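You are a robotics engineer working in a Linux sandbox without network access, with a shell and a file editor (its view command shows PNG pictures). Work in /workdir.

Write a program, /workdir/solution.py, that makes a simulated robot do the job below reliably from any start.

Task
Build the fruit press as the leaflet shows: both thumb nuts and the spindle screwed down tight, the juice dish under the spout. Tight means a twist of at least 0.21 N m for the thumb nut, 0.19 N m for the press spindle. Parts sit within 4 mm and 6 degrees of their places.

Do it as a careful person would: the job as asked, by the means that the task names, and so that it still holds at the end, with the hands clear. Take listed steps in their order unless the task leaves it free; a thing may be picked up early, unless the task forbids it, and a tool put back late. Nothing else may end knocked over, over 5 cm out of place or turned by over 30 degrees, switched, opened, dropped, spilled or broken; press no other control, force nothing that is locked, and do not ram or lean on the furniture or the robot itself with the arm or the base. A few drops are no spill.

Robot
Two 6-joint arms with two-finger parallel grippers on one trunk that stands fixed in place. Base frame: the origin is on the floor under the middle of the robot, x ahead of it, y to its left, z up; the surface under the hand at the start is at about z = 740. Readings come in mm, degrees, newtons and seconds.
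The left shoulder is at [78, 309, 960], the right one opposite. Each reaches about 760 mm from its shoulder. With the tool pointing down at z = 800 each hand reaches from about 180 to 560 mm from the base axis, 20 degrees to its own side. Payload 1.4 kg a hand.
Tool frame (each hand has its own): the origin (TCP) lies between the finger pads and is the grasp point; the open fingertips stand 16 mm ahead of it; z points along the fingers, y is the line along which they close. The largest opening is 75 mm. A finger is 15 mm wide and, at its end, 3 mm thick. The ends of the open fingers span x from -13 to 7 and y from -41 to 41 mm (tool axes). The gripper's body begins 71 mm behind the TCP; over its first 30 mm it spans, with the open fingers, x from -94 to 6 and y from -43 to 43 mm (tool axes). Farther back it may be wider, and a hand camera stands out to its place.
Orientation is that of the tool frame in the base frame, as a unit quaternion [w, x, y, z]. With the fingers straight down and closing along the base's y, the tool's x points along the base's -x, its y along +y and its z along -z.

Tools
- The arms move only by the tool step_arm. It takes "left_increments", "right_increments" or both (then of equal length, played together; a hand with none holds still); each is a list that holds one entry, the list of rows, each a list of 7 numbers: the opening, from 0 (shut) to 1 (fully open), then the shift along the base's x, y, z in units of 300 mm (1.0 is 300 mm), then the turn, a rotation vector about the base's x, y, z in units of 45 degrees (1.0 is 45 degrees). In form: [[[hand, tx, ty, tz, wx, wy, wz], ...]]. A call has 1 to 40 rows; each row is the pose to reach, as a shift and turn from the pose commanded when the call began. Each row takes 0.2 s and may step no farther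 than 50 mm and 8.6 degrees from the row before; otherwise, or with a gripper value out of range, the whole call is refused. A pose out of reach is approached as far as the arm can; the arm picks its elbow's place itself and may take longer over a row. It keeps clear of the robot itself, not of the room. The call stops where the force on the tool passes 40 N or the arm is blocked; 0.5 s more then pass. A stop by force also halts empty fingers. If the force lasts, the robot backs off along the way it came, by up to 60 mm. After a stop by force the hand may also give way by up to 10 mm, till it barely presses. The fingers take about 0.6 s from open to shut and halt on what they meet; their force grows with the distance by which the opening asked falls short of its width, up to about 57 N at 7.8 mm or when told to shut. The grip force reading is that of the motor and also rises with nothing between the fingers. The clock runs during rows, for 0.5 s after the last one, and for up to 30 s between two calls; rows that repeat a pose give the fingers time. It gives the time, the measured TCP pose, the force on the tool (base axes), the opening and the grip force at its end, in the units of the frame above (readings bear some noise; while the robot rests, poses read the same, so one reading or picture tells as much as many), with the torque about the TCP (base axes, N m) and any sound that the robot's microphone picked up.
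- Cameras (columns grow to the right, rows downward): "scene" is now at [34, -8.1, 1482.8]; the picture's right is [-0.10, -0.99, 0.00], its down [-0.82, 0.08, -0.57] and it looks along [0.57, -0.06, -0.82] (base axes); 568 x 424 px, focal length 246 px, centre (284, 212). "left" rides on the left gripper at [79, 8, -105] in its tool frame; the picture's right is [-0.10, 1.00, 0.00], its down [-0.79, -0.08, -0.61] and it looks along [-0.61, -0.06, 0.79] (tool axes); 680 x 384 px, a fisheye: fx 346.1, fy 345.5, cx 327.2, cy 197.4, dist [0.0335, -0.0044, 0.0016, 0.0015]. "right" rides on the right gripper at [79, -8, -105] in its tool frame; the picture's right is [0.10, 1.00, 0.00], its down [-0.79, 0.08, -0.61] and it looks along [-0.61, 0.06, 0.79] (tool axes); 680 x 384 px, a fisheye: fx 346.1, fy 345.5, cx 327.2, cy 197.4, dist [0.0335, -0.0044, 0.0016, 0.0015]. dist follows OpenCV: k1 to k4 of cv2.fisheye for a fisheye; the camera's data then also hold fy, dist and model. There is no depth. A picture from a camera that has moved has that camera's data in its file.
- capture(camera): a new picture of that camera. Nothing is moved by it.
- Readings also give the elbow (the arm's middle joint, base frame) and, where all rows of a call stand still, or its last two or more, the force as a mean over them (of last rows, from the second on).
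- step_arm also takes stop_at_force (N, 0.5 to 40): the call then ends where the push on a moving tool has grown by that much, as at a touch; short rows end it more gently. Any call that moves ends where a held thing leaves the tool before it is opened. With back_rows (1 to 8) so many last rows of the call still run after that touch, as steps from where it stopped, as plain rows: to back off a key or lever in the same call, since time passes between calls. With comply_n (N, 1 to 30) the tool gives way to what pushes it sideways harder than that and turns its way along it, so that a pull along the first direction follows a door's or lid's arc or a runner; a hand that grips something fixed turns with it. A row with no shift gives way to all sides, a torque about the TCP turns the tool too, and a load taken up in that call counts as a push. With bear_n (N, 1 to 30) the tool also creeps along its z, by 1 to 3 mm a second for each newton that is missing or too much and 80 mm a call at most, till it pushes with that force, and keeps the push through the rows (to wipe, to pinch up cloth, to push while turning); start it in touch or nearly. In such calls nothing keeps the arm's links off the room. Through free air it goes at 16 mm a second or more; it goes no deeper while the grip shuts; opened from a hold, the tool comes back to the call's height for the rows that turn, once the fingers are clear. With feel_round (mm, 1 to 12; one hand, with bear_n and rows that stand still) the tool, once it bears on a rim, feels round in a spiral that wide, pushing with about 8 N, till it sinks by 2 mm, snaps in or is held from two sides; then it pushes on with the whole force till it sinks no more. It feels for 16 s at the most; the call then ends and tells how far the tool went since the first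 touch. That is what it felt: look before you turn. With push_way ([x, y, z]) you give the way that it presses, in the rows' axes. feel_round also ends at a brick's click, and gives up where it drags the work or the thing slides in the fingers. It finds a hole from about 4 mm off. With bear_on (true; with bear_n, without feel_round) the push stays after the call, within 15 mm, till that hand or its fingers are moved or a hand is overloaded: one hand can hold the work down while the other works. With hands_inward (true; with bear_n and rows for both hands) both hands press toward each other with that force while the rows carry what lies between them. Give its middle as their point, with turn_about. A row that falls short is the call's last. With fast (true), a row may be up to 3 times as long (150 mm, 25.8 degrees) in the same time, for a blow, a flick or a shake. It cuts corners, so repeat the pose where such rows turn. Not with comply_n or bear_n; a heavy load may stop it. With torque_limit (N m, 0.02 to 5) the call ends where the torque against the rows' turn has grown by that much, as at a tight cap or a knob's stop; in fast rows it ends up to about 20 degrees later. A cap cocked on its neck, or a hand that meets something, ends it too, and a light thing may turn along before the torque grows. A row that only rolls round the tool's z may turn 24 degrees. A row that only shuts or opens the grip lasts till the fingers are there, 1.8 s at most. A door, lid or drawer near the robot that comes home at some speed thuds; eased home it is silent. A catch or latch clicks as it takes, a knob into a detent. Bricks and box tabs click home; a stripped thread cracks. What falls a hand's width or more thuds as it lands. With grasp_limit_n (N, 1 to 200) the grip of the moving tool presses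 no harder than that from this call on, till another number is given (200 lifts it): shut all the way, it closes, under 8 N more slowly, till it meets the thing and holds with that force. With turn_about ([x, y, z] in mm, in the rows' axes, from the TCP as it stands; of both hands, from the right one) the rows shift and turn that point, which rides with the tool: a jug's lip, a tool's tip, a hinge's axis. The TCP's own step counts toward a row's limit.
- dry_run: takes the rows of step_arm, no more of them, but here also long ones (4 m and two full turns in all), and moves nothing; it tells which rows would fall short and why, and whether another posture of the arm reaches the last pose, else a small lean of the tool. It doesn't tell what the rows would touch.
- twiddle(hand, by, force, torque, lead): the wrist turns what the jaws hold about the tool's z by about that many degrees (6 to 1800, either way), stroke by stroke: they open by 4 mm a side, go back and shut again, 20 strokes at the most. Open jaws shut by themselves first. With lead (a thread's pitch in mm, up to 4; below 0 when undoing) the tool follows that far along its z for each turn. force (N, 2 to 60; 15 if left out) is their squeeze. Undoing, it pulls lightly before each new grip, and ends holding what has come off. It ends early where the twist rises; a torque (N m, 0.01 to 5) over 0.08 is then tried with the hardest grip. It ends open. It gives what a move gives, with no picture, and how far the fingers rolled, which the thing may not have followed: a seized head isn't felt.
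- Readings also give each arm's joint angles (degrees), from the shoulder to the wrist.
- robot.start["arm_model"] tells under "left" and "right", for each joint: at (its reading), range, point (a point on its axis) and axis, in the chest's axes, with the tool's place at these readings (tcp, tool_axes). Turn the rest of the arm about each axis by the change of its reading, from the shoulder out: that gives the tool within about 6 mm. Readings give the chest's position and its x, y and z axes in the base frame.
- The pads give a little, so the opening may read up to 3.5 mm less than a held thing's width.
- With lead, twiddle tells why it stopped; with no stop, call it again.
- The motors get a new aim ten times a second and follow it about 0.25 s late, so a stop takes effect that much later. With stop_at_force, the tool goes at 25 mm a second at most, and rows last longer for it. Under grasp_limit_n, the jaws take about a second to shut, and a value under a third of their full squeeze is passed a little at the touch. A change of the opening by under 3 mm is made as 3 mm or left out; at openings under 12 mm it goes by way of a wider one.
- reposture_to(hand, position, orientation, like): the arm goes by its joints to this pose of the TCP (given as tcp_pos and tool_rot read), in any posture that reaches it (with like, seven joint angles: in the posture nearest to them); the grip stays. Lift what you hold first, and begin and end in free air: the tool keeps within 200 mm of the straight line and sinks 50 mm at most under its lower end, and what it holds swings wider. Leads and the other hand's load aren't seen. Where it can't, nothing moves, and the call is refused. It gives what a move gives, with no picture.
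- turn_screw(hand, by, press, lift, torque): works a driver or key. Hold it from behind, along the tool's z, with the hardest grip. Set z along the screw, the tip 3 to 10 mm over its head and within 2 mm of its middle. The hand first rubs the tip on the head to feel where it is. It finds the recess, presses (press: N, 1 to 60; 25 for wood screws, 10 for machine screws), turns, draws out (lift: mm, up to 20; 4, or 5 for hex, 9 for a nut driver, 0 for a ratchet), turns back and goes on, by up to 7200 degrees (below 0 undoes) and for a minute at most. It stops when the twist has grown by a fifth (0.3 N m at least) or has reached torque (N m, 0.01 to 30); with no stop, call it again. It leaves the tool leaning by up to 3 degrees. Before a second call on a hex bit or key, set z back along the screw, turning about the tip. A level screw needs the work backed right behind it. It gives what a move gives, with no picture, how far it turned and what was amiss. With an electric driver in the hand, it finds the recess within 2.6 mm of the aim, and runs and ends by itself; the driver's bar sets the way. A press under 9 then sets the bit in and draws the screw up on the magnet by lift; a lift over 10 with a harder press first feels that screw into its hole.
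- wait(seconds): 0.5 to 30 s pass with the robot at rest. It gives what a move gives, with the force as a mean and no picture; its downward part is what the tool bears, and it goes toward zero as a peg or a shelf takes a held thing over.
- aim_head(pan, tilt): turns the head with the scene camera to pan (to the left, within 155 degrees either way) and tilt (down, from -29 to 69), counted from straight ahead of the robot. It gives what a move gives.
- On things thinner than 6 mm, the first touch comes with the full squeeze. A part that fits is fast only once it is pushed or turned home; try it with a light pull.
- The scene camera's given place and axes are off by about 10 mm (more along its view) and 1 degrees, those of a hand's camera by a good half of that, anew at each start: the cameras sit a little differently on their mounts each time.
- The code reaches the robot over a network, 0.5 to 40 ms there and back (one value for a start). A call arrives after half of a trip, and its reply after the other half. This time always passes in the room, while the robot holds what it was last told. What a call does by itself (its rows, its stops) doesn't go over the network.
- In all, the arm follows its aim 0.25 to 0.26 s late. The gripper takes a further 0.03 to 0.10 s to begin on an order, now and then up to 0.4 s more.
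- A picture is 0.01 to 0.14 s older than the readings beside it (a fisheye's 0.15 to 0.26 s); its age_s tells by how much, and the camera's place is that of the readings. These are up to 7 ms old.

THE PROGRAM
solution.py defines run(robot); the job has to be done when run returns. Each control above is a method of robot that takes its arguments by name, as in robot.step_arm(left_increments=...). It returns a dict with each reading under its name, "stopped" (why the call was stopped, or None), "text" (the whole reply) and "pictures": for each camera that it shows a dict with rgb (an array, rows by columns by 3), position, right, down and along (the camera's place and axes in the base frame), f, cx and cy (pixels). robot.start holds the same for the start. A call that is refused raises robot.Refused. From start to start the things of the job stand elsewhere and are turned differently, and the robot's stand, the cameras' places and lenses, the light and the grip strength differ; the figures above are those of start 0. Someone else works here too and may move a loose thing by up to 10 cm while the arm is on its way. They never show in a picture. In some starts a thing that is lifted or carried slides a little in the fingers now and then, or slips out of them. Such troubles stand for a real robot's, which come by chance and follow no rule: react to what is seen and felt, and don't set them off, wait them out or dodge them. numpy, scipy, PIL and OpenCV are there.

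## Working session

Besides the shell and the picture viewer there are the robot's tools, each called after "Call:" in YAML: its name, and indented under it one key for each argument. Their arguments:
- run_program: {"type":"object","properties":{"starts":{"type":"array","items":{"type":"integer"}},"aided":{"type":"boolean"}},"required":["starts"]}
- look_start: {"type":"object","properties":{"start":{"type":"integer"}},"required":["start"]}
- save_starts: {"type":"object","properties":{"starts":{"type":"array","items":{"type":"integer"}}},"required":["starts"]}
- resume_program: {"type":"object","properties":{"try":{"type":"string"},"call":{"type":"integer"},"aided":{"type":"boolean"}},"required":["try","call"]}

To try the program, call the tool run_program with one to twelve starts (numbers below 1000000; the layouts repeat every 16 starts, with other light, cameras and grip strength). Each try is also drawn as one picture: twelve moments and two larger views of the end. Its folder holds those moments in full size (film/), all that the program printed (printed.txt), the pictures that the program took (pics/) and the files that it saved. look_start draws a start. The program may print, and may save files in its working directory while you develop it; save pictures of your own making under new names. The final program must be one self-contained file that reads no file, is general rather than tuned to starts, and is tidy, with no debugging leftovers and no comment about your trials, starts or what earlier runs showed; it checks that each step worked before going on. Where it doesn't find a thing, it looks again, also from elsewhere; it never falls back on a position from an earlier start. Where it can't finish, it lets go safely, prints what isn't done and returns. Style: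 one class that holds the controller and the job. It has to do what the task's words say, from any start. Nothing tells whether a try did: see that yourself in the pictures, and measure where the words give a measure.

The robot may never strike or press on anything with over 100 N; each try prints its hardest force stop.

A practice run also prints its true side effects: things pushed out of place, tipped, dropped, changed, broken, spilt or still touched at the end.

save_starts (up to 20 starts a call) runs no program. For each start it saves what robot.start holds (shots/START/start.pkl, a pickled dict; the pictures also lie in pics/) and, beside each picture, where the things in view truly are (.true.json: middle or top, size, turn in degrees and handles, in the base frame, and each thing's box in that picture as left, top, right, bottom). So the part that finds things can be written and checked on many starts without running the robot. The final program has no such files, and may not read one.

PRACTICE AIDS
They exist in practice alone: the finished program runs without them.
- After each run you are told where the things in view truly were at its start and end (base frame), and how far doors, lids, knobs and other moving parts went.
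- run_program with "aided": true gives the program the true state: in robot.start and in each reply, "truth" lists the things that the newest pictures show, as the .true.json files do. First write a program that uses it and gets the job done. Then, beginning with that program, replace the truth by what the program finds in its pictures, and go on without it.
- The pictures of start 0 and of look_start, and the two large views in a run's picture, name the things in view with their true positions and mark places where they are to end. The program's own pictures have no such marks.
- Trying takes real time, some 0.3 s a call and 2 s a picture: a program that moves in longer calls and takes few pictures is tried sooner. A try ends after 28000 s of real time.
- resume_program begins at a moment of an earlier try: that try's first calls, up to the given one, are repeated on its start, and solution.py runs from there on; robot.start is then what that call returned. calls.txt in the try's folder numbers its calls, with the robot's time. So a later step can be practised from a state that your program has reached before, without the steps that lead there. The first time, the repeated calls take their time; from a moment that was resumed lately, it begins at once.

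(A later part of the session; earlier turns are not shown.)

```bash
cd /workdir; ls; ls src dev tools; wc -l src/*.py
```

```text
dev
pics
runs
shots
solution.py
src
start0
tools
view
dev:
band.py
collect.py
collect2.py
common.py
fine.py
handpics.py
n1.py
n2.py
n3.py
sag.py
st1.py
st2.py
st3.py

src:
a_geom.py
b_arm.py
c_vision.py
d_parts.py
e_robot.py
f_find.py
f_hands.py
g_screws.py

tools:
ba.py
ba2.py
base0.py
cam.py
crop.py
devlib.py
dv.py
fm.py
handview.py
kin0.py
kin1.py
kin2.py
kin3.py
kin4.py
lay.py
leaf.py
mk.py
mont.py
parts_fit.py
parts_fit2.py
pm.py
refit.py
s2.py
s5.py
spfit.py
sv.py
t.py
world.py
   95 src/a_geom.py
   99 src/b_arm.py
  421 src/c_vision.py
  153 src/d_parts.py
  344 src/e_robot.py
   81 src/f_find.py
  177 src/f_hands.py
   56 src/g_screws.py
 1426 total
```

```bash
cd /workdir; cat src/a_geom.py src/b_arm.py
```

```text
import itertools
import time
from types import SimpleNamespace

import cv2
import numpy as np
from scipy.spatial import ConvexHull
from scipy.spatial.distance import cdist
from scipy.spatial.transform import Rotation

# ---------------------------------------------------------------------------
# Poses: 4 x 4 matrices, lengths in mm, angles in degrees
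# ---------------------------------------------------------------------------
UP = np.array([0.0, 0.0, 1.0])
LEVEL = np.eye(4)


def unit(v):
    v = np.asarray(v, float)
    return v / (np.linalg.norm(v, axis=-1, keepdims=True) + 1e-12)


def pose(point=(0, 0, 0), axes=None):
    result = np.eye(4)
    result[:3, 3] = point
    if axes is not None:
        result[:3, :3] = axes
    return result


def shift(x=0.0, y=0.0, z=0.0):
    return pose((x, y, z))


def spin(axis, degrees):
    """A turn about the x (0), y (1) or z (2) axis."""
    c, s = np.cos(np.radians(degrees)), np.sin(np.radians(degrees))
    i, j = (axis + 1) % 3, (axis + 2) % 3
    result = np.eye(4)
    result[i, i], result[i, j], result[j, i], result[j, j] = c, -s, s, c
    return result


def inverse(t):
    return pose(-t[:3, :3].T @ t[:3, 3], t[:3, :3].T)


def apply(t, points):
    return np.asarray(points, float) @ t[:3, :3].T + t[:3, 3]


def nudge(t, step):
    """Shift t by step[:3] and turn it about its own origin by step[3:] (base axes)."""
    turn = cv2.Rodrigues(np.radians(np.asarray(step[3:], float)))[0]
    return pose(t[:3, 3] + step[:3], turn @ t[:3, :3])


def offset(a, b):
    """The step with which nudge takes a to b."""
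    turn = Rotation.from_matrix(b[:3, :3] @ a[:3, :3].T).as_rotvec(degrees=True)
    return np.concatenate([b[:3, 3] - a[:3, 3], turn])


def lever(arm):
    """Turns a step about one point into the same motion about a point arm away."""
    result = np.eye(6)
    result[:3, 3:] = np.radians(np.cross(np.eye(3), arm)).T
    return result


def wrap(degrees):
    return (degrees + 180.0) % 360.0 - 180.0


def bearing(v):
    return float(np.degrees(np.arctan2(v[1], v[0])))


def flat(degrees):
    return np.array([np.cos(np.radians(degrees)), np.sin(np.radians(degrees)), 0.0])


def lean(t):
    """The angle between a pose's z axis and the vertical."""
    return float(np.degrees(np.arccos(np.clip(t[2, 2], -1, 1))))


def tool(point, heading, tilt):
    """Fingers closing level, leaning by tilt from straight down towards heading."""
    return pose(point) @ spin(2, heading) @ spin(1, 180 - tilt)


def pinch(point, heading, tilt):
    """As tool, but with the middle of the pads' last centimetre at point."""
    return tool(point, heading, tilt) @ shift(z=-8)
# ---------------------------------------------------------------------------
# The arms: kinematics, and their bulk as balls (x, y, z, radius)
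# ---------------------------------------------------------------------------
JOINT_LOW = np.array([-148.0, -88.0, 2.0, -88.0, 2.0, -118.0])
JOINT_HIGH = np.array([173.0, 118.0, 155.0, 88.0, 178.0, 118.0])
JOINT_PLAY = np.array([0.13, 0.0, 0.0, 0.0, 0.06, 0.06])
JOINT_GIVE = np.array([0.716, 0.716, 0.716, 5.7, 5.7, 5.7])  # degrees per N m
FLANGE = shift(166.3, 0, -44) @ spin(1, 90)
WIDEST = 75.0


def links(side, q):
    """The poses of the forearm, of the wrist and of the tool; side is 1 for the left arm."""
    upper = shift(60, 300 * side, 960) @ spin(2, -side * q[0]) @ shift(20) @ spin(1, q[1])
    fore = upper @ shift(z=264) @ spin(1, q[2] - 90)
    wrist = fore @ shift(245, 0, 60) @ spin(1, q[3])
    hand = wrist @ shift(74) @ spin(2, side * (q[4] - 90)) @ spin(0, -side * q[5])
    return fore, wrist, hand @ FLANGE


def forward(side, q):
    return links(side, q)[2]


def joints_for(side, t):
    """The joint angles that put the tool at t, or None where the arm is too short."""
    wrist = apply(t, (-44, 0, -166.3)) - (60, 300 * side, 960)
    swing = bearing(wrist)
    axes = (spin(2, -swing) @ t)[:3, :3]
    yaw, pitch = np.arcsin(np.clip(axes[1, 2], -1, 1)), np.arctan2(-axes[2, 2], axes[0, 2])
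    x = np.hypot(wrist[0], wrist[1]) - 20 - 74 * np.cos(pitch)
    z = wrist[2] + 74 * np.sin(pitch)
    bend = (264 ** 2 + x * x + z * z - 245 ** 2 - 60 ** 2) / (2 * 264 * np.hypot(x, z))
    if abs(bend) > 1:
        return None
    upper = np.arctan2(x, z) - np.arccos(bend)
    fore = np.arctan2(60, 245) - np.arctan2(z - 264 * np.cos(upper), x - 264 * np.sin(upper))
    upper, fore, pitch, yaw = np.degrees([upper, fore, pitch, yaw])
    across = axes[:, 1] @ (spin(1, pitch) @ spin(2, yaw))[:3, :3]
    return np.array([-side * swing, upper, 90 + fore - upper, pitch - fore, 90 + side * yaw,
                     -side * bearing(across[1:])])


def sag(q):
    """How far the hand's weight bends the wrist joints away from their readings."""
    pitch, yaw = np.radians([q[1] + q[2] + q[3] - 90, q[4] - 90])
    return np.array([0, 0, 0, 0.6 * np.cos(pitch), -0.58 * np.sin(pitch) * np.sin(yaw), 0])


def droop(side, q, point, force):
    """How far a force (in base axes) at a point of the tool pushes the soft joints off their command."""
    here = apply(forward(side, q), point)
    rates = np.array([apply(forward(side, q + 0.01 * e), point) - here for e in np.eye(6)]) / np.radians(0.01)
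    return JOINT_GIVE * (rates @ force) / 1000


def slack(q):
    """How many degrees a posture is from the nearest limit or from a stretched elbow."""
    if q is None:
        return -np.inf
    return min((q - JOINT_LOW).min(), (JOINT_HIGH - q).min(), (q[2] - 18) / 2)


def resting(side):
    return tool((330, 370 * side, 1030), 0, 20)


def string(a, b, count):
    return np.linspace(a, b, count)


FINGER_BALLS = np.vstack([
    string((7 - r, r, z, r), (back + r, r, z, r), count)
    for z, r, back, count in ((14, 2.0, -6, 3), (9, 2.4, -11, 4), (3, 2.9, -17, 4), (-4, 3.5, -23, 5),
                              (-12, 4.5, -31, 5), (-22, 6.5, -41, 5), (-34, 9, -53, 5),
                              (-48, 12, -72, 5), (-62, 13, -92, 5))])
CAMERA_CUBE = apply(shift(87.5, 8.5, -120.5) @ spin(1, -37.5), list(itertools.product((-5.5, 5.5), repeat=3)))
BODY_BALLS = np.vstack([string((x, -33, -76, 13), (x, 33, -76, 13), 4) for x in (-85, -65, -44, -23, -3)]
                       + [string((-44, 0, -108, 32), (-44, 0, -176, 34), 4), [(-84, 0, -98, 20)],
                          string((-8, 1, -124, 7), (72, 7.5, -121, 7), 9), np.insert(CAMERA_CUBE, 3, 7.5, axis=1)])
WRIST_BALLS = np.array([(0, 0, 0, 45), (40, 0, 10, 42), (74, 0, 68, 42)])
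FOREARM_BALLS = string((0, 0, 20, 50), (205, 0, 60, 40), 5)


def moved_balls(balls, t):
    return np.column_stack([apply(t, balls[:, :3]), balls[:, 3]])


def arm_balls(side, q, opening):
    """The balls of the gripper, then those of the wrist and the forearm, then the upper arm's."""
    fore, wrist, hand = links(side, q)
    finger = FINGER_BALLS + (0, opening / 2, 0, 0)
    gripper = np.vstack([finger, finger * (1, -1, 1, 1), BODY_BALLS * (1, side, 1, 1)])
    return (moved_balls(gripper, hand), np.vstack([moved_balls(WRIST_BALLS, wrist), moved_balls(FOREARM_BALLS, fore)]),
            string((65, 300 * side, 940, 60), (*fore[:3, 3], 50), 6))


def apart(a, b):
    return (cdist(a[:, :3], b[:, :3]) - a[:, 3:] - b[:, 3]).min()
```

```bash
cd /workdir; cat src/d_parts.py
```

```text
# ---------------------------------------------------------------------------
# The things. The press has its origin in the middle of the slotted block's top, with x
# pointing away from the spout; every other part has it in the middle of its underside.
# ---------------------------------------------------------------------------
BLOCK_HEIGHT = 813.0
TABLE, BOARD = -73.0, -57.8
POST_Y, SHOULDER, BEAM_TOP, STUD_TOP, CAP_TOP = 105.0, 91.8, 107.8, 119.7, 89.0
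SLOT_RADIUS, SLOT_DEPTH = 50.0, 13.5
TRAY_FLOOR, POCKET_DEPTH = 5.0, 17.0
KNOB_LOW, KNOB_HIGH = 68.0, 84.0


def finger_shape(opening):
    edges, face = [], unit((0.5, 0, -1))
    for side in (-1, 1):
        for a, b, inward, gap in (((-55, 2.8, -40), (-14.3, 0.1, 5), (0, 1, 0), 3),
                                  ((6.9, 3.0, 15.8), (6.9, 7.8, -11.2), (0, -1, 0), 2.3),
                                  ((6.9, 7.8, -11.2), (7, 21.6, -45), (0, -1, 0), 3),
                                  ((6.9, 0.1, 15.8), (6.9, 2.2, 15.8), (0, 0, -1), 0.7)):
            a, b = (np.add([a, b], (0, opening / 2, 0)) * (1, side, 1))
            edges.append(line(a, b, np.multiply(inward, (1, side, 1)), face, face, DARK, 1, gap))
    return shape(edges)


def board_shape():
    board = rectangle(-144.55, 72.97, -123.6, 123.6)
    return join(prism(board, TABLE, BOARD, None),
                shape([line(a, b, inward, -inward, UP, WOOD, 0, 15) for a, b, inward in outline_of(board, BOARD)]))


def frame_shape():
    slot = [line((59.25, -16, 0), (59.25, 16, 0), (-1, 0, 0), UP, UP, BRIGHT, 1, 6.4)]
    for a, b, inward in outline_of(rectangle(45.31, 54.65, -11.49, 11.49), 0):
        slot += [line(a - 0.77 * UP, b - 0.77 * UP, inward, inward + UP, UP, DARK, 1, 5.5),
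                 line(a - 0.77 * inward, b - 0.77 * inward, inward, -inward - UP, UP, DARK, 1, 5.5)]
    gutter = circle(-5.5 * UP, 67.9, DARK, 60)
    gutter.edges = gutter.edges[np.r_[0:28, 32:60]]
    parts = [placed(shape(slot), spin(2, 36 * k)) for k in range(10)]
    parts += [gutter, cylinder(71.44, -18.36, -5.5, GREEN, sides=48, gap=20),
              prism(polygon(62.3, 10), -5.5, -0.8, None), cylinder(50.3, BOARD, -18.36, GREEN, gap=7),
              box(-10.7, 10.7, -117, 117, BOARD, -45, GREEN, gap=6.3),
              box(-87.36, -65, -8.6, 8.6, -19.4, -9.56, GREEN, gap=9)]
    for y in (-POST_Y, POST_Y):
        parts += [cylinder(6.8, -45, SHOULDER, ANY, (0, y), sides=16, gap=8),
                  cylinder(3.5, SHOULDER, STUD_TOP, ANY, (0, y), sides=12)]
    return join(*parts)


def stave_shape(sunk=0):
    return box(-4.3, 4.3, -11.15, 11.15, sunk, 84.6, ORANGE, gap=3.5, creases=True)


def slot_seat(turn):
    return spin(2, turn) @ shift(SLOT_RADIUS, 0, -SLOT_DEPTH)


def tray_shape():
    edges, walls = [], []
    for a, b, inward in outline_of(rectangle(-153, 153, -139, 139), 11):
        c, d = a + 18 * unit(b - a), b - 18 * unit(b - a)
        edges += [line(c, d, inward, -inward, UP, GREY, 0, 14),
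                  line(c + 3 * inward, d + 3 * inward, -inward, UP, UP, BRIGHT, 1, 14)]
        walls.append(solid([p + w * inward - h * UP for p in (a, b) for w in (0, 3.5) for h in (0, 11)]))
    return join(shape(edges, walls), box(-153, 153, -139, 139, 0, TRAY_FLOOR - 0.1, None))


def leaflet_shape():
    face = (-1, 0, 0)
    edges = [line((0, y, 4), (0, y, 160), (0, -y, 0), face, face, GREY, 1, 8) for y in (-210, 210)]
    edges.append(line((0, -210, 4), (0, 210, 4), UP, face, face, GREY, 1, 10))
    return placed(join(shape(edges), box(-1, 40, -212, 212, 3, 305, None)), spin(1, 30))


def hoop_shape():
    sector = [r * flat(turn)[:2] for r, turn in ((48.5, -10), (63.4, -10), (63.4, 10), (48.5, 10))]
    return join(circle(15 * UP, 60.7, GREY, 48), circle(15 * UP, 48.9, GREY, 48, inside=False),
                *(placed(prism(sector, 0, 14, None), spin(2, turn)) for turn in range(0, 360, 20)))


def plate_shape():
    return join(circle(10 * UP, 43.2, ORANGE, 48), cylinder(43.5, 0, 9.5, None),
                cylinder(14.4, 10, 86, ANY, sides=16, gap=6), circle(89 * UP, 14.3, GREY, 24),
                cylinder(14.3, 86, 88.5, None, sides=16))


def beam_shape():
    parts = [box(-10.1, 10.1, -POST_Y, POST_Y, 0.5, 15.5, GREEN, gap=6)]
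    for y, boss, hole in ((-POST_Y, 13.9, 4.25), (0, 17.9, 6.3), (POST_Y, 13.9, 4.25)):
        parts += [cylinder(boss, 0.5, 15.5, GREEN, (0, y), sides=16, gap=7), circle((0, y, 15.6), hole, DARK, 14)]
    return join(*parts)


def spindle_shape():
    lobes = [26.2 * flat(turn + aside)[:2] for turn in range(0, 360, 60) for aside in (-2, 2)]
    return join(prism(lobes, KNOB_LOW, KNOB_HIGH, DARK, gap=5), cylinder(4.6, 0, KNOB_LOW, ANY, sides=12, gap=3.5))


def pinches(width, points, tilts, heading=0):
    """Grips as tool poses in a part's frame, each with the width that the fingers meet."""
    return [(pinch(apply(spin(2, heading), point), heading, tilt), width) for point in points for tilt in tilts]


def lie(t, level, span=1):
    """A way of lying on the floor, the height of its most telling cut, and the range of turns that differ."""
    return SimpleNamespace(pose=t, level=level, span=span)


def kind(name, model, tint=None, lies=(), grips=(), turns=(LEVEL,), spare=20, squeeze=35, weight=0.0, thread=None):
    """turns leave the part looking the same; spare is how much wider than it the fingers open."""
    return SimpleNamespace(name=name, shape=model, tint=tint, lies=lies, grips=grips, turns=turns, spare=spare,
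                           squeeze=squeeze, weight=weight, thread=thread)


SURVEY = ((-190, 110, 360, 10, 25), (-190, 330, 380, 0, 25), (10, 320, 400, 0, 45), (-90, 480, 380, 30, 35))
STAVE_PATH = [(0, 0, 22), (0, 0, 7)]
ROUND = [spin(2, turn) for turn in range(0, 360, 12)]
HALVES = [LEVEL, spin(2, 180)]
WARM, COOL = (1, 0, -1), (-1, 0, 1)
POCKETS = [shift(x, y, TRAY_FLOOR) for x in (53, 118) for y in range(-100, 101, 50)]
STANDING = stave_shape(POCKET_DEPTH)
FRAME = frame_shape()
PRESS = join(FRAME, board_shape())
SURROUNDINGS = join(box(0, 1200, -900, 900, -200, TABLE, None), box(-300, 165, -700, 700, -200, 85, None))
UNKNOWN = kind("table's load", box(0, 900, -900, 900, 0, 105, None))
LEAFLET = kind("leaflet", leaflet_shape())
TRAY = kind("tray", tray_shape(), COOL, [lie(LEVEL, 3, 180)])
RACK = kind("tray of staves", join(TRAY.shape, *(placed(box(-8, 8, -15, 15, 0, POCKET_DEPTH - 1, None), pocket)
                                                 for pocket in POCKETS)))
CADDY = kind("tray of parts", join(TRAY.shape, cylinder(12, 0, 32, None, (105, -85), sides=8)))
STAVE = kind("stave", stave_shape(), WARM,
             [lie(shift(z=4.3) @ spin(1, 90) @ shift(z=-42.3), 7, 180), lie(LEVEL, 50, 180),
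              lie(shift(z=11.2) @ spin(0, 90) @ shift(z=-42.3), 14, 180)],
             pinches(23, [(0, 0, 82), (0, 0, 85), (-3, 0, 85)], range(0, 91, 10))
             + pinches(9, [(0, 0, 82), (0, 0, 85)], range(-20, 91, 10), 90),
             HALVES + [shift(z=85) @ spin(0, 180) @ half for half in HALVES], spare=14)
HOOP = kind("hoop", hoop_shape(), COOL, [lie(LEVEL, 12)],
            pinches(13.5, [(0, 55.7, 15.5), (0, -55.7, 15.5)], range(0, 51, 10)), ROUND, weight=2.0)
PLATE = kind("pressing plate", plate_shape(), WARM, [lie(LEVEL, 8)],
             pinches(29, [(0, 0, 83)], range(10, 71, 10)), ROUND, weight=1.3)
BEAM = kind("cross beam", beam_shape(), (-1, 1, 0), [lie(LEVEL, 12, 180)],
            [grip for heading in range(70, 111, 10) for grip in pinches(36, [(0, 0, 13)], range(0, 51, 10), heading)],
            HALVES, squeeze=200, weight=6.4)
NUT = kind("thumb nut", join(cylinder(14.9, 5.7, 18, YELLOW, gap=4), circle(18 * UP, 4.05, DARK, 12),
                             cylinder(8, 0, 5.7, None)), (0, 1, -1), [lie(LEVEL, 14)],
           pinches(30, [(0, 0, 14.5)], range(0, 56, 5)), ROUND, spare=16, weight=0.6,
           thread=SimpleNamespace(pitch=1.25, height=14.5, width=30, squeeze=40))
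SPINDLE = kind("spindle", spindle_shape(), (-0.6, -0.3, 0.4),
               [lie(shift(z=26) @ half @ spin(1, 90) @ shift(z=-76), 34, 180) for half in HALVES],
               [(pinch((-18, 0, 76), 0, 90) @ spin(2, roll), 16) for roll in (-90, 90)], ROUND, squeeze=200, weight=1.0,
               thread=SimpleNamespace(pitch=3.0, height=79, width=52, squeeze=25))
DISH = kind("juice dish", join(cylinder(27.9, 1, 32.5, BRIGHT, taper=0.9, gap=7),
                               circle(32.5 * UP, 24.5, BRIGHT, inside=False)), (-0.9, 0, 1.1), [lie(LEVEL, 25)],
            pinches(55, [(0, 0, 24)], range(10, 61, 10)), ROUND, squeeze=20)
```

```bash
cd /workdir; cat src/c_vision.py
```

```text
# ---------------------------------------------------------------------------
# Shapes: edge samples for matching, convex solids for hiding and for clearance
# ---------------------------------------------------------------------------
ANY, GREEN, BRIGHT, ORANGE, YELLOW, DARK, GREY, WOOD = range(8)
CUES = np.array([[0, 0, 0], [-1.6, 1.6, 0], [.33, .34, .33], [1.2, .2, -1.1], [.3, .7, -1.1],
                 [-.33, -.34, -.33], [-1.5, 0, 1.9], [1.6, -1.9, 0]], np.float32)


def samples(points, tangents, inward, face_a, face_b, cue, crease):
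    """Rows of point, tangent, side where the cue is high, two face normals, cue, crease."""
    count = len(points)
    parts = [np.broadcast_to(p, (count, 3)) for p in (points, tangents, inward, face_a, face_b)]
    return np.hstack(parts + [np.full((count, 1), cue), np.full((count, 1), crease)])


def line(a, b, inward, face_a, face_b, cue, crease=1, gap=5.0):
    a, b = np.asarray(a, float), np.asarray(b, float)
    count = max(1, int(round(np.linalg.norm(b - a) / gap)))
    along = (np.arange(count)[:, None] + 0.5) / count
    return samples(a + along * (b - a), unit(b - a), inward, face_a, face_b, cue, crease)


def circle(centre, radius, cue, count=24, face=UP, inside=True):
    """A level circle on a face, with the cue high inside or outside it."""
    out = np.array([flat(360 * (k + 0.5) / count) for k in range(count)])
    return shape([samples(centre + radius * out, np.cross(UP, out), -out if inside else out, face, face, cue, 1)])


def shape(edges=(), solids=()):
    return SimpleNamespace(edges=np.vstack([np.zeros((0, 17)), *edges]), solids=list(solids))


def solid(corners, cue=ANY):
    planes = np.unique(ConvexHull(corners).equations.round(6), axis=0)
    return planes, cue


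def join(*shapes):
    return shape([s.edges for s in shapes], [x for s in shapes for x in s.solids])


def placed(thing, t):
    edges = thing.edges.copy()
    edges[:, :15] = (edges[:, :15].reshape(-1, 3) @ t[:3, :3].T).reshape(-1, 15)
    edges[:, :3] += t[:3, 3]
    return shape([edges], [(planes @ inverse(t), cue) for planes, cue in thing.solids])


def prism(outline, low, high, cue, creases=False, gap=5.0, taper=1.0):
    """An upright convex prism; with creases the edges inside its outline count as well."""
    outline = np.asarray(outline, float)
    foot = np.column_stack([outline * taper, np.full(len(outline), float(low))])
    head = np.column_stack([outline, np.full(len(outline), float(high))])
    walls = unit(np.cross(np.roll(head, -1, 0) - head, head - foot))
    edges = []
    for k, wall in enumerate(walls):
        if cue is not None:
            edges += [line(head[k], head[k + 1 - len(head)], -wall - UP, wall, UP, cue, 0, gap),
                      line(foot[k], foot[k + 1 - len(foot)], UP - wall, wall, -UP, cue, 0, gap),
                      line(foot[k], head[k], -wall - walls[k - 1], wall, walls[k - 1], cue, 0, gap)]
        if creases:
            edges += [line(head[k], head[k + 1 - len(head)], -wall, wall, UP, cue, 1, 2 * gap),
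                      line(foot[k], head[k], wall, wall, walls[k - 1], cue, 1, 2 * gap)]
    return shape(edges, [solid(np.vstack([foot, head]), ANY if cue is None else cue)])


def rectangle(x0, x1, y0, y1):
    return np.array([(x0, y0), (x1, y0), (x1, y1), (x0, y1)], float)


def outline_of(corners, height):
    """The two ends of each side of a level polygon, and the way inward from it."""
    corners = np.column_stack([corners, np.full(len(corners), float(height))])
    return [(a, b, unit(np.cross(UP, b - a))) for a, b in zip(corners, np.roll(corners, -1, 0))]


def box(x0, x1, y0, y1, low, high, cue, **options):
    return prism(rectangle(x0, x1, y0, y1), low, high, cue, **options)


def polygon(radius, sides):
    return radius * np.array([flat(360 * (k + 0.5) / sides)[:2] for k in range(sides)])


def cylinder(radius, low, high, cue, at=(0, 0), sides=24, **options):
    outline = polygon(radius * 2 / (1 + np.cos(np.pi / sides)), sides)
    return placed(prism(outline, low, high, cue, **options), shift(*at))


def stacked(solids):
    planes = np.vstack([p for p, _ in solids]).astype(np.float32)
    return planes, np.cumsum([0] + [len(p) for p, _ in solids[:-1]])


def crossings(solids, eye, points, grow):
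    """Where the rays from eye (0) to points (1) enter and leave each solid."""
    planes, starts = stacked(solids)
    slope = (points - eye).astype(np.float32) @ planes[:, :3].T
    slope[np.abs(slope) < 1e-6] = 1e-6
    at = (grow - planes[:, :3] @ eye - planes[:, 3]).astype(np.float32) / slope
    enter = np.maximum.reduceat(np.where(slope < 0, at, -np.inf), starts, axis=1)
    leave = np.minimum.reduceat(np.where(slope > 0, at, np.inf), starts, axis=1)
    return enter, leave


def hidden(solids, balls, eye, points):
    """Which points the solids or the balls hide from the eye."""
    way, centres = points - eye, balls[:, :3] - eye
    length = np.linalg.norm(way, axis=1, keepdims=True)
    along = way / length @ centres.T
    nearest = np.clip(along, 0, length)
    squares = (centres ** 2).sum(axis=1) - 2 * along * nearest + nearest ** 2
    result = (squares < (balls[:, 3] + 1.0) ** 2).any(axis=1)
    if solids and len(points):
        enter, leave = crossings(solids, eye, points, 1.0)
        result |= ((enter < leave) & (enter < 1) & (leave > 0)).any(axis=1)
    return result


def gaps(stack, balls):
    """The distance of each ball from the nearest of the stacked solids."""
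    planes, starts = stack
    heights = balls[:, :3].astype(np.float32) @ planes[:, :3].T + planes[:, 3]
    return np.maximum.reduceat(heights, starts, axis=1).min(axis=1) - balls[:, 3]


# ---------------------------------------------------------------------------
# Pictures: projection and the fitting of shapes to edges
# ---------------------------------------------------------------------------
def make_view(picture, place):
    rgb = np.asarray(picture["rgb"], np.float32)
    lens = [picture["f"], picture.get("fy", picture["f"]), picture["cx"], picture["cy"]]
    return SimpleNamespace(rgb=rgb, soft=cv2.GaussianBlur(rgb, (0, 0), 0.7), place=place,
                           lens=np.array(lens, float), dist=picture.get("dist"), slopes={},
                           cover=np.zeros((0, 4)))


def project(view, points):
    local = (points - view.place[:3, 3]) @ view.place[:3, :3]
    if view.dist is None:
        scale = 1 / np.maximum(local[..., 2], 1e-3)
    else:
        radius = np.hypot(local[..., 0], local[..., 1]) + 1e-9
        angle = np.arctan2(radius, local[..., 2])
        scale = angle * np.polyval([*view.dist[::-1], 1], np.minimum(angle, 1.4) ** 2) / radius
    return local[..., :2] * scale[..., None] * view.lens[:2] + view.lens[2:]


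def rays(view, pixels):
    plane = (np.asarray(pixels, float) - view.lens[2:]) / view.lens[:2]
    radius = np.linalg.norm(plane, axis=-1, keepdims=True) + 1e-9
    angle = np.arctan(radius)
    if view.dist is not None:
        for _ in range(5):
            angle = radius / np.polyval([*view.dist[::-1], 1], angle ** 2)
    local = np.concatenate([plane / radius * np.sin(angle), np.cos(angle)], axis=-1)
    return local @ view.place[:3, :3].T


def on_level(view, pixels, height):
    """The points at that height which the pixels show."""
    way, eye = rays(view, pixels), view.place[:3, 3]
    return eye + way * (height - eye[2]) / np.minimum(way[..., 2:], -0.02)


def in_picture(view, pixels, margin=4):
    size = np.array(view.rgb.shape[1::-1])
    return ((pixels > margin) & (pixels < size - 1 - margin)).all(axis=-1)


def pick(image, pixels):
    grid = np.asarray(pixels, np.float32).reshape(len(pixels), -1, 2)
    values = cv2.remap(image, grid, None, cv2.INTER_LINEAR, borderMode=cv2.BORDER_REPLICATE)
    return values.reshape(*pixels.shape[:-1], *image.shape[2:])


def visible_edges(view, thing, t, others=()):
    """Indices of the edge samples of a thing at pose t that the view shows."""
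    eye = apply(inverse(t), view.place[:3, 3])
    edges = thing.edges
    towards = unit(eye - edges[:, :3])
    front_a = (towards * edges[:, 9:12]).sum(1) > 0
    front_b = (towards * edges[:, 12:15]).sum(1) > 0
    index = np.flatnonzero(np.where(edges[:, 16] > 0, front_a & front_b, front_a ^ front_b))
    index = index[np.abs((towards[index] * edges[index, 3:6]).sum(1)) < 0.97]
    index = index[in_picture(view, project(view, apply(t, edges[index, :3])))]
    if thing.solids and len(index):
        inward = edges[index, 6:9]
        inward = unit(inward - towards[index] * (inward * towards[index]).sum(1, keepdims=True))
        near = edges[index, :3] + towards[index] * 2.5 - inward * 0.8 * (edges[index, 16:] == 0)
        enter, leave = crossings(thing.solids, eye, near, -0.4)
        hit, cues = enter < leave, np.array([cue for _, cue in thing.solids])
        alike = (cues == edges[index, 15:16]) & (cues != ANY) & (edges[index, 16:] == 0)
        index = index[~(hit & ((enter < 1) | alike)).any(axis=1)]
    points = apply(t, edges[index, :3] + towards[index] * 3)
    return index[~hidden(others, view.cover, view.place[:3, 3], points)]


def edge_frames(view, edges, t):
    """Pixels of edge samples, and their normals pointing to where the cue is high."""
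    here = project(view, apply(t, edges[:, :3]))
    along = unit(project(view, apply(t, edges[:, :3] + 0.2 * edges[:, 3:6])) - here)
    across = along[:, ::-1] * [1, -1]
    inward = project(view, apply(t, edges[:, :3] + 0.2 * edges[:, 6:9])) - here
    return here, across * np.where((across * inward).sum(1) < 0, -1, 1)[:, None]


def contrast(slope, inside, level, cues):
    """How strongly colour slopes answer their cues; 0.5 is a clear edge.

    Wood takes so many shades that any edge counts which has its hue on the inside.
    """
    cues = cues.astype(int)[:, None]
    value, size = np.einsum("nkc,nc->nk", slope, CUES[cues[:, 0]]), np.sqrt((slope ** 2).mean(axis=2)) * 0.8
    value = np.where(cues == ANY, size, value)
    if (cues == ORANGE).any():
        hue = (inside[..., 0] - inside[..., 2]) / (np.abs(inside.mean(axis=2)) + 15)
        value = np.where(cues == ORANGE, size * np.clip((hue - 0.25) / 0.15, 0, 1), value)
    value = np.maximum(value, 0) / (level + 25.0)
    return value / (value + 0.03)


def edge_peaks(view, pixels, normals, cues, reach):
    """Offsets and strengths of the edges that cross each normal."""
    steps = np.arange(-reach - 2, reach + 5, dtype=np.float32)
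    grid = pixels[:, None] + steps[:, None] * normals[:, None]
    beside = normals[:, None, ::-1] * [1.3, -1.3]
    profile = sum(pick(view.soft, grid + k * beside) for k in (-1, 0, 1)) / 3
    level = profile.mean(axis=(1, 2))[:, None]
    strength = contrast((profile[:, 2:-2] - profile[:, :-4]) / 2, profile[:, 4:], level, cues)
    raw = strength / (1 - strength)
    left, middle, right = raw[:, :-2], raw[:, 1:-1], raw[:, 2:]
    peak = (middle > left) & (middle >= right) & (strength[:, 1:-1] > 0.2)
    fine = 0.5 * (left - right) / np.minimum(left + right - 2 * middle, -1e-9)
    return steps[2:-4] + np.where(peak, fine, 0), np.where(peak, strength[:, 1:-1], 0)


def pixel_rates(view, points, origin):
    """Pixel motion of points for each of the six entries of a step about origin."""
    here = project(view, points)
    rates = np.stack([(project(view, points + 0.05 * e) - here) / 0.05 for e in np.eye(3)], axis=2)
    turning = np.radians(np.cross(np.eye(3)[None], (points - origin)[:, None]))
    return np.concatenate([rates, np.einsum("nij,nkj->nik", rates, turning)], axis=2)


def match_edges(view, thing, t, others, reach):
    index = visible_edges(view, thing, t, others)
    if len(index) < 3:
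        return None
    edges = thing.edges[index]
    pixels, normals = edge_frames(view, edges, t)
    places, strengths = edge_peaks(view, pixels, normals, edges[:, 15], reach)
    rates = np.einsum("ni,nij->nj", normals, pixel_rates(view, apply(t, edges[:, :3]), t[:3, 3]))
    return SimpleNamespace(view=view, index=index, pixels=pixels, normals=normals, places=places,
                           strengths=strengths, rates=rates)


def nearest_peaks(match, expected, width):
    miss = match.places - expected[:, None]
    merit = match.strengths ** 2 / (1 + (miss / width) ** 2) ** 2
    best = np.arange(len(miss)), merit.argmax(axis=1)
    return miss[best], merit[best], match.strengths[best]


def fit(views, thing, start, spread, others=(), reach=6, prior=None):
    """Move a thing's pose until its edges lie on those in the views.

    spread is the covariance of the pose around prior (start, if left out). The result has
    the pose, its covariance, and the share and the count of edge samples that were found.
    """
    prior = start if prior is None else prior
    stiffness = np.linalg.inv(spread)
    t, result = start, SimpleNamespace(pose=start, spread=spread, share=0.0, count=0, matches=[])
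    for widths in ((reach * .7, reach * .5, reach * .35, reach * .25), (2, 1.5, 1.2, 1), (1, .9, .9)):
        matches = [match_edges(v, thing, t, others, int(np.ceil(widths[0] / .7)) + 1) for v in views]
        matches = [m for m in matches if m]
        if not matches:
            break
        step, pull = np.zeros(6), offset(t, prior)
        for width in widths:
            normal, push, found = stiffness.copy(), stiffness @ (pull - step), []
            for m in matches:
                miss, merit, strength = nearest_peaks(m, m.rates @ step, max(width, 0.9))
                weight = merit * 3 / (1 + len(miss) / 60)
                normal += m.rates.T @ (m.rates * weight[:, None])
                push += m.rates.T @ (miss * weight)
                found.append((np.abs(miss) < 1.2) & (strength > 0.3))
            step += np.linalg.solve(normal, push)
        t, found = nudge(t, step), np.concatenate(found)
        result = SimpleNamespace(pose=t, spread=np.linalg.inv(normal), share=found.mean(),
                                 count=int(found.sum()), matches=matches)
    return result


def gradients(view, blur):
    """Colour slopes along columns and rows, and the colour, after blurring."""
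    if blur not in view.slopes:
        smooth = cv2.GaussianBlur(view.rgb, (0, 0), blur)
        view.slopes[blur] = (*(cv2.Sobel(smooth, -1, 1 - k, k) * blur / 6.5 for k in (0, 1)), smooth)
    return view.slopes[blur]


def search(view, thing, start, steps, others=(), gap=1.7, most=160):
    """How well the thing's edges are found after each of the steps from start, gap pixels apart."""
    index = visible_edges(view, thing, start, others)
    if len(index) < 6:
        return np.zeros(len(steps))
    edges = thing.edges[index[np.linspace(0, len(index) - 1, min(most, len(index))).astype(int)]]
    _, normals = edge_frames(view, edges, start)
    arms = edges[:, :3] @ start[:3, :3].T
    turns = Rotation.from_rotvec(steps[:, 3:], degrees=True).as_matrix()
    grid = project(view, ((arms @ turns.transpose(0, 2, 1)).transpose(1, 0, 2) + start[:3, 3] + steps[:, :3]))
    across, down, smooth = gradients(view, max(1.3, round(0.45 * gap)))
    slope = pick(across, grid) * normals[:, :1, None] + pick(down, grid) * normals[:, 1:, None]
    colour = pick(smooth, grid)
    merit = contrast(slope, colour + slope, colour.mean(axis=2), edges[:, 15])
    return np.where(in_picture(view, grid, 1), merit, 0.15).mean(axis=0)


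def locate(views, thing, start, spread, others=(), tries=3):
    """As fit, but first search the whole range that spread allows, from coarse to fine."""
    best, centre, scope = None, start, spread
    for _ in range(3):
        match = next(filter(None, (match_edges(v, thing, centre, others, 1) for v in views)), None)
        if match is None:
            return best or fit(views, thing, start, spread, others)
        root = np.linalg.cholesky(scope)
        _, sizes, ways = np.linalg.svd(match.rates @ root / np.sqrt(len(match.rates)), full_matrices=False)
        gap = 1.7
        while np.prod(2 * np.floor(2.8 * sizes / gap) + 1) > 12000:
            gap *= 1.1
        ticks = [np.arange(-n, n + 1) * gap / max(s, 1e-6) for s, n in zip(sizes, np.floor(2.8 * sizes / gap))]
        draws = np.array(list(itertools.product(*ticks)))
        draws = draws[np.linalg.norm(draws, axis=1) < 3.2]
        steps = draws @ ways @ root.T
        merit = np.mean([search(v, thing, centre, steps, others, gap) for v in views], axis=0)
        merit -= 0.002 * (draws ** 2).sum(axis=1)
        for _ in range(tries * (1 + (gap > 2.5))):
            if merit.max() > -1:
                top = merit.argmax()
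                result = fit(views, thing, nudge(centre, steps[top]), spread, others, 3 + gap, start)
                best = result if best is None or result.share > best.share else best
                merit[np.linalg.norm((draws - draws[top]) * sizes, axis=1) < 1.8 * gap] = -2
        if gap < 2.2:
            break
        root = root @ ways.T * np.minimum(1, 0.55 * gap / np.maximum(sizes, 1e-6))
        centre, scope = best.pose, root @ root.T
    return best


def given_place(picture):
    axes = np.column_stack([picture["right"], picture["down"], picture["along"]])
    return pose(picture["position"], Rotation.from_matrix(axes).as_matrix())




# ---------------------------------------------------------------------------
# The table from above: where to start fitting
# ---------------------------------------------------------------------------
CELL = 3.0
GRID = np.stack(np.meshgrid(np.arange(120, 780, CELL), np.arange(-750, 750, CELL), indexing="ij"), axis=-1)
IN_REACH = np.linalg.norm(np.abs(GRID) - (60, 300), axis=2) < 650


def clear_pixels(view, solids, height):
    """A picture that is 1 where neither the robot nor the solids hide the level at that height."""
    rows, columns = view.rgb.shape[:2]
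    pixels = np.stack(np.meshgrid(np.arange(2, columns, 5), np.arange(2, rows, 5)), axis=-1)
    lines = np.array_split(on_level(view, pixels.reshape(-1, 2), height), 8)
    clear = ~np.concatenate([hidden(solids, view.cover * (1, 1, 1, 1.2), view.place[:3, 3], p) for p in lines])
    return cv2.erode(cv2.resize(np.float32(clear.reshape(pixels.shape[:2])), (columns, rows)), np.ones((5, 5)))


def top_view(views, masks, height, tint):
    """How much of a tint (weights for the logarithms of red, green and blue) each cell has, and whether it is seen."""
    points, (total, weight) = np.insert(GRID, 2, height, axis=2), np.zeros((2, *GRID.shape[:2]))
    for view, mask in zip(views, masks):
        pixels, way = project(view, points), points - view.place[:3, 3]
        distance = np.linalg.norm(way, axis=2)
        seen = in_picture(view, pixels) & (pick(mask, pixels) > 0.9) & (way[..., 2] < -0.4 * distance)
        if seen.any():
            value = np.log(pick(view.soft, pixels) + 8) @ tint
            total += seen * (value - np.median(value[seen])) / distance ** 3
            weight += seen / distance ** 3
    return np.float32(total / (weight + 1e-20)), np.float32(weight > 0)


def section(thing, t, height):
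    """The ways to the cells round the origin, and how far they are outside a thing's cut at that height."""
    reach = CELL * (np.linalg.norm(apply(t, thing.edges[:, :3])[:, :2], axis=1).max() // CELL + 6)
    ways = np.stack(np.meshgrid(*[np.arange(-reach, reach + 1, CELL)] * 2, indexing="ij"), axis=-1)
    balls = np.insert(ways.reshape(-1, 2), [2, 2], [height, 0], axis=1)
    outside = (gaps(stacked(placed(thing, t).solids), balls) > 0).reshape(ways.shape[:2])
    return ways, CELL * np.subtract(*(cv2.distanceTransform(np.uint8(p), cv2.DIST_L2, 3) for p in (outside, ~outside)))


def spots(value, seen, thing, lie, count):
    """The merits and the poses on the floor with which a thing stands out most from all round it."""
    def mean(part):
        kernel = np.float32(part / part.sum())
        share = cv2.filter2D(seen, -1, kernel, borderType=cv2.BORDER_CONSTANT)
        return cv2.filter2D(value, -1, kernel, borderType=cv2.BORDER_CONSTANT) / np.where(share > 0.2, share, np.nan), share

    size = np.linalg.norm(apply(lie.pose, thing.edges[:, :3])[:, :2], axis=1).max()
    best, yaws = np.zeros((2, *value.shape))
    for yaw in np.arange(0, lie.span, min(np.degrees(7 / size), 20)):
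        ways, gap = section(thing, spin(2, yaw) @ lie.pose, lie.level)
        inside, share = mean((gap < 0) & (gap > -16))
        sides, shares = zip(*(mean((gap > 4) & (gap < 13) & (ways @ flat(yaw + turn)[:2] > 0.7 * np.linalg.norm(ways, axis=2)))
                              for turn in range(0, 360, 90)))
        contrasts = np.nan_to_num(inside - sides, nan=0.05)
        merit = share * (np.mean(contrasts * shares, axis=0) + 2 * contrasts.min(axis=0)) / 3 * IN_REACH
        best, yaws = np.maximum(best, merit), np.where(merit > best, yaw, yaws)
    found = []
    for _ in range(count):
        top = np.unravel_index(best.argmax(), best.shape)
        found.append((best[top], shift(*GRID[top]) @ spin(2, yaws[top]) @ lie.pose))
        best[np.linalg.norm(GRID - GRID[top], axis=2) < np.clip(0.7 * size, 22, 150)] = 0
    return found
```

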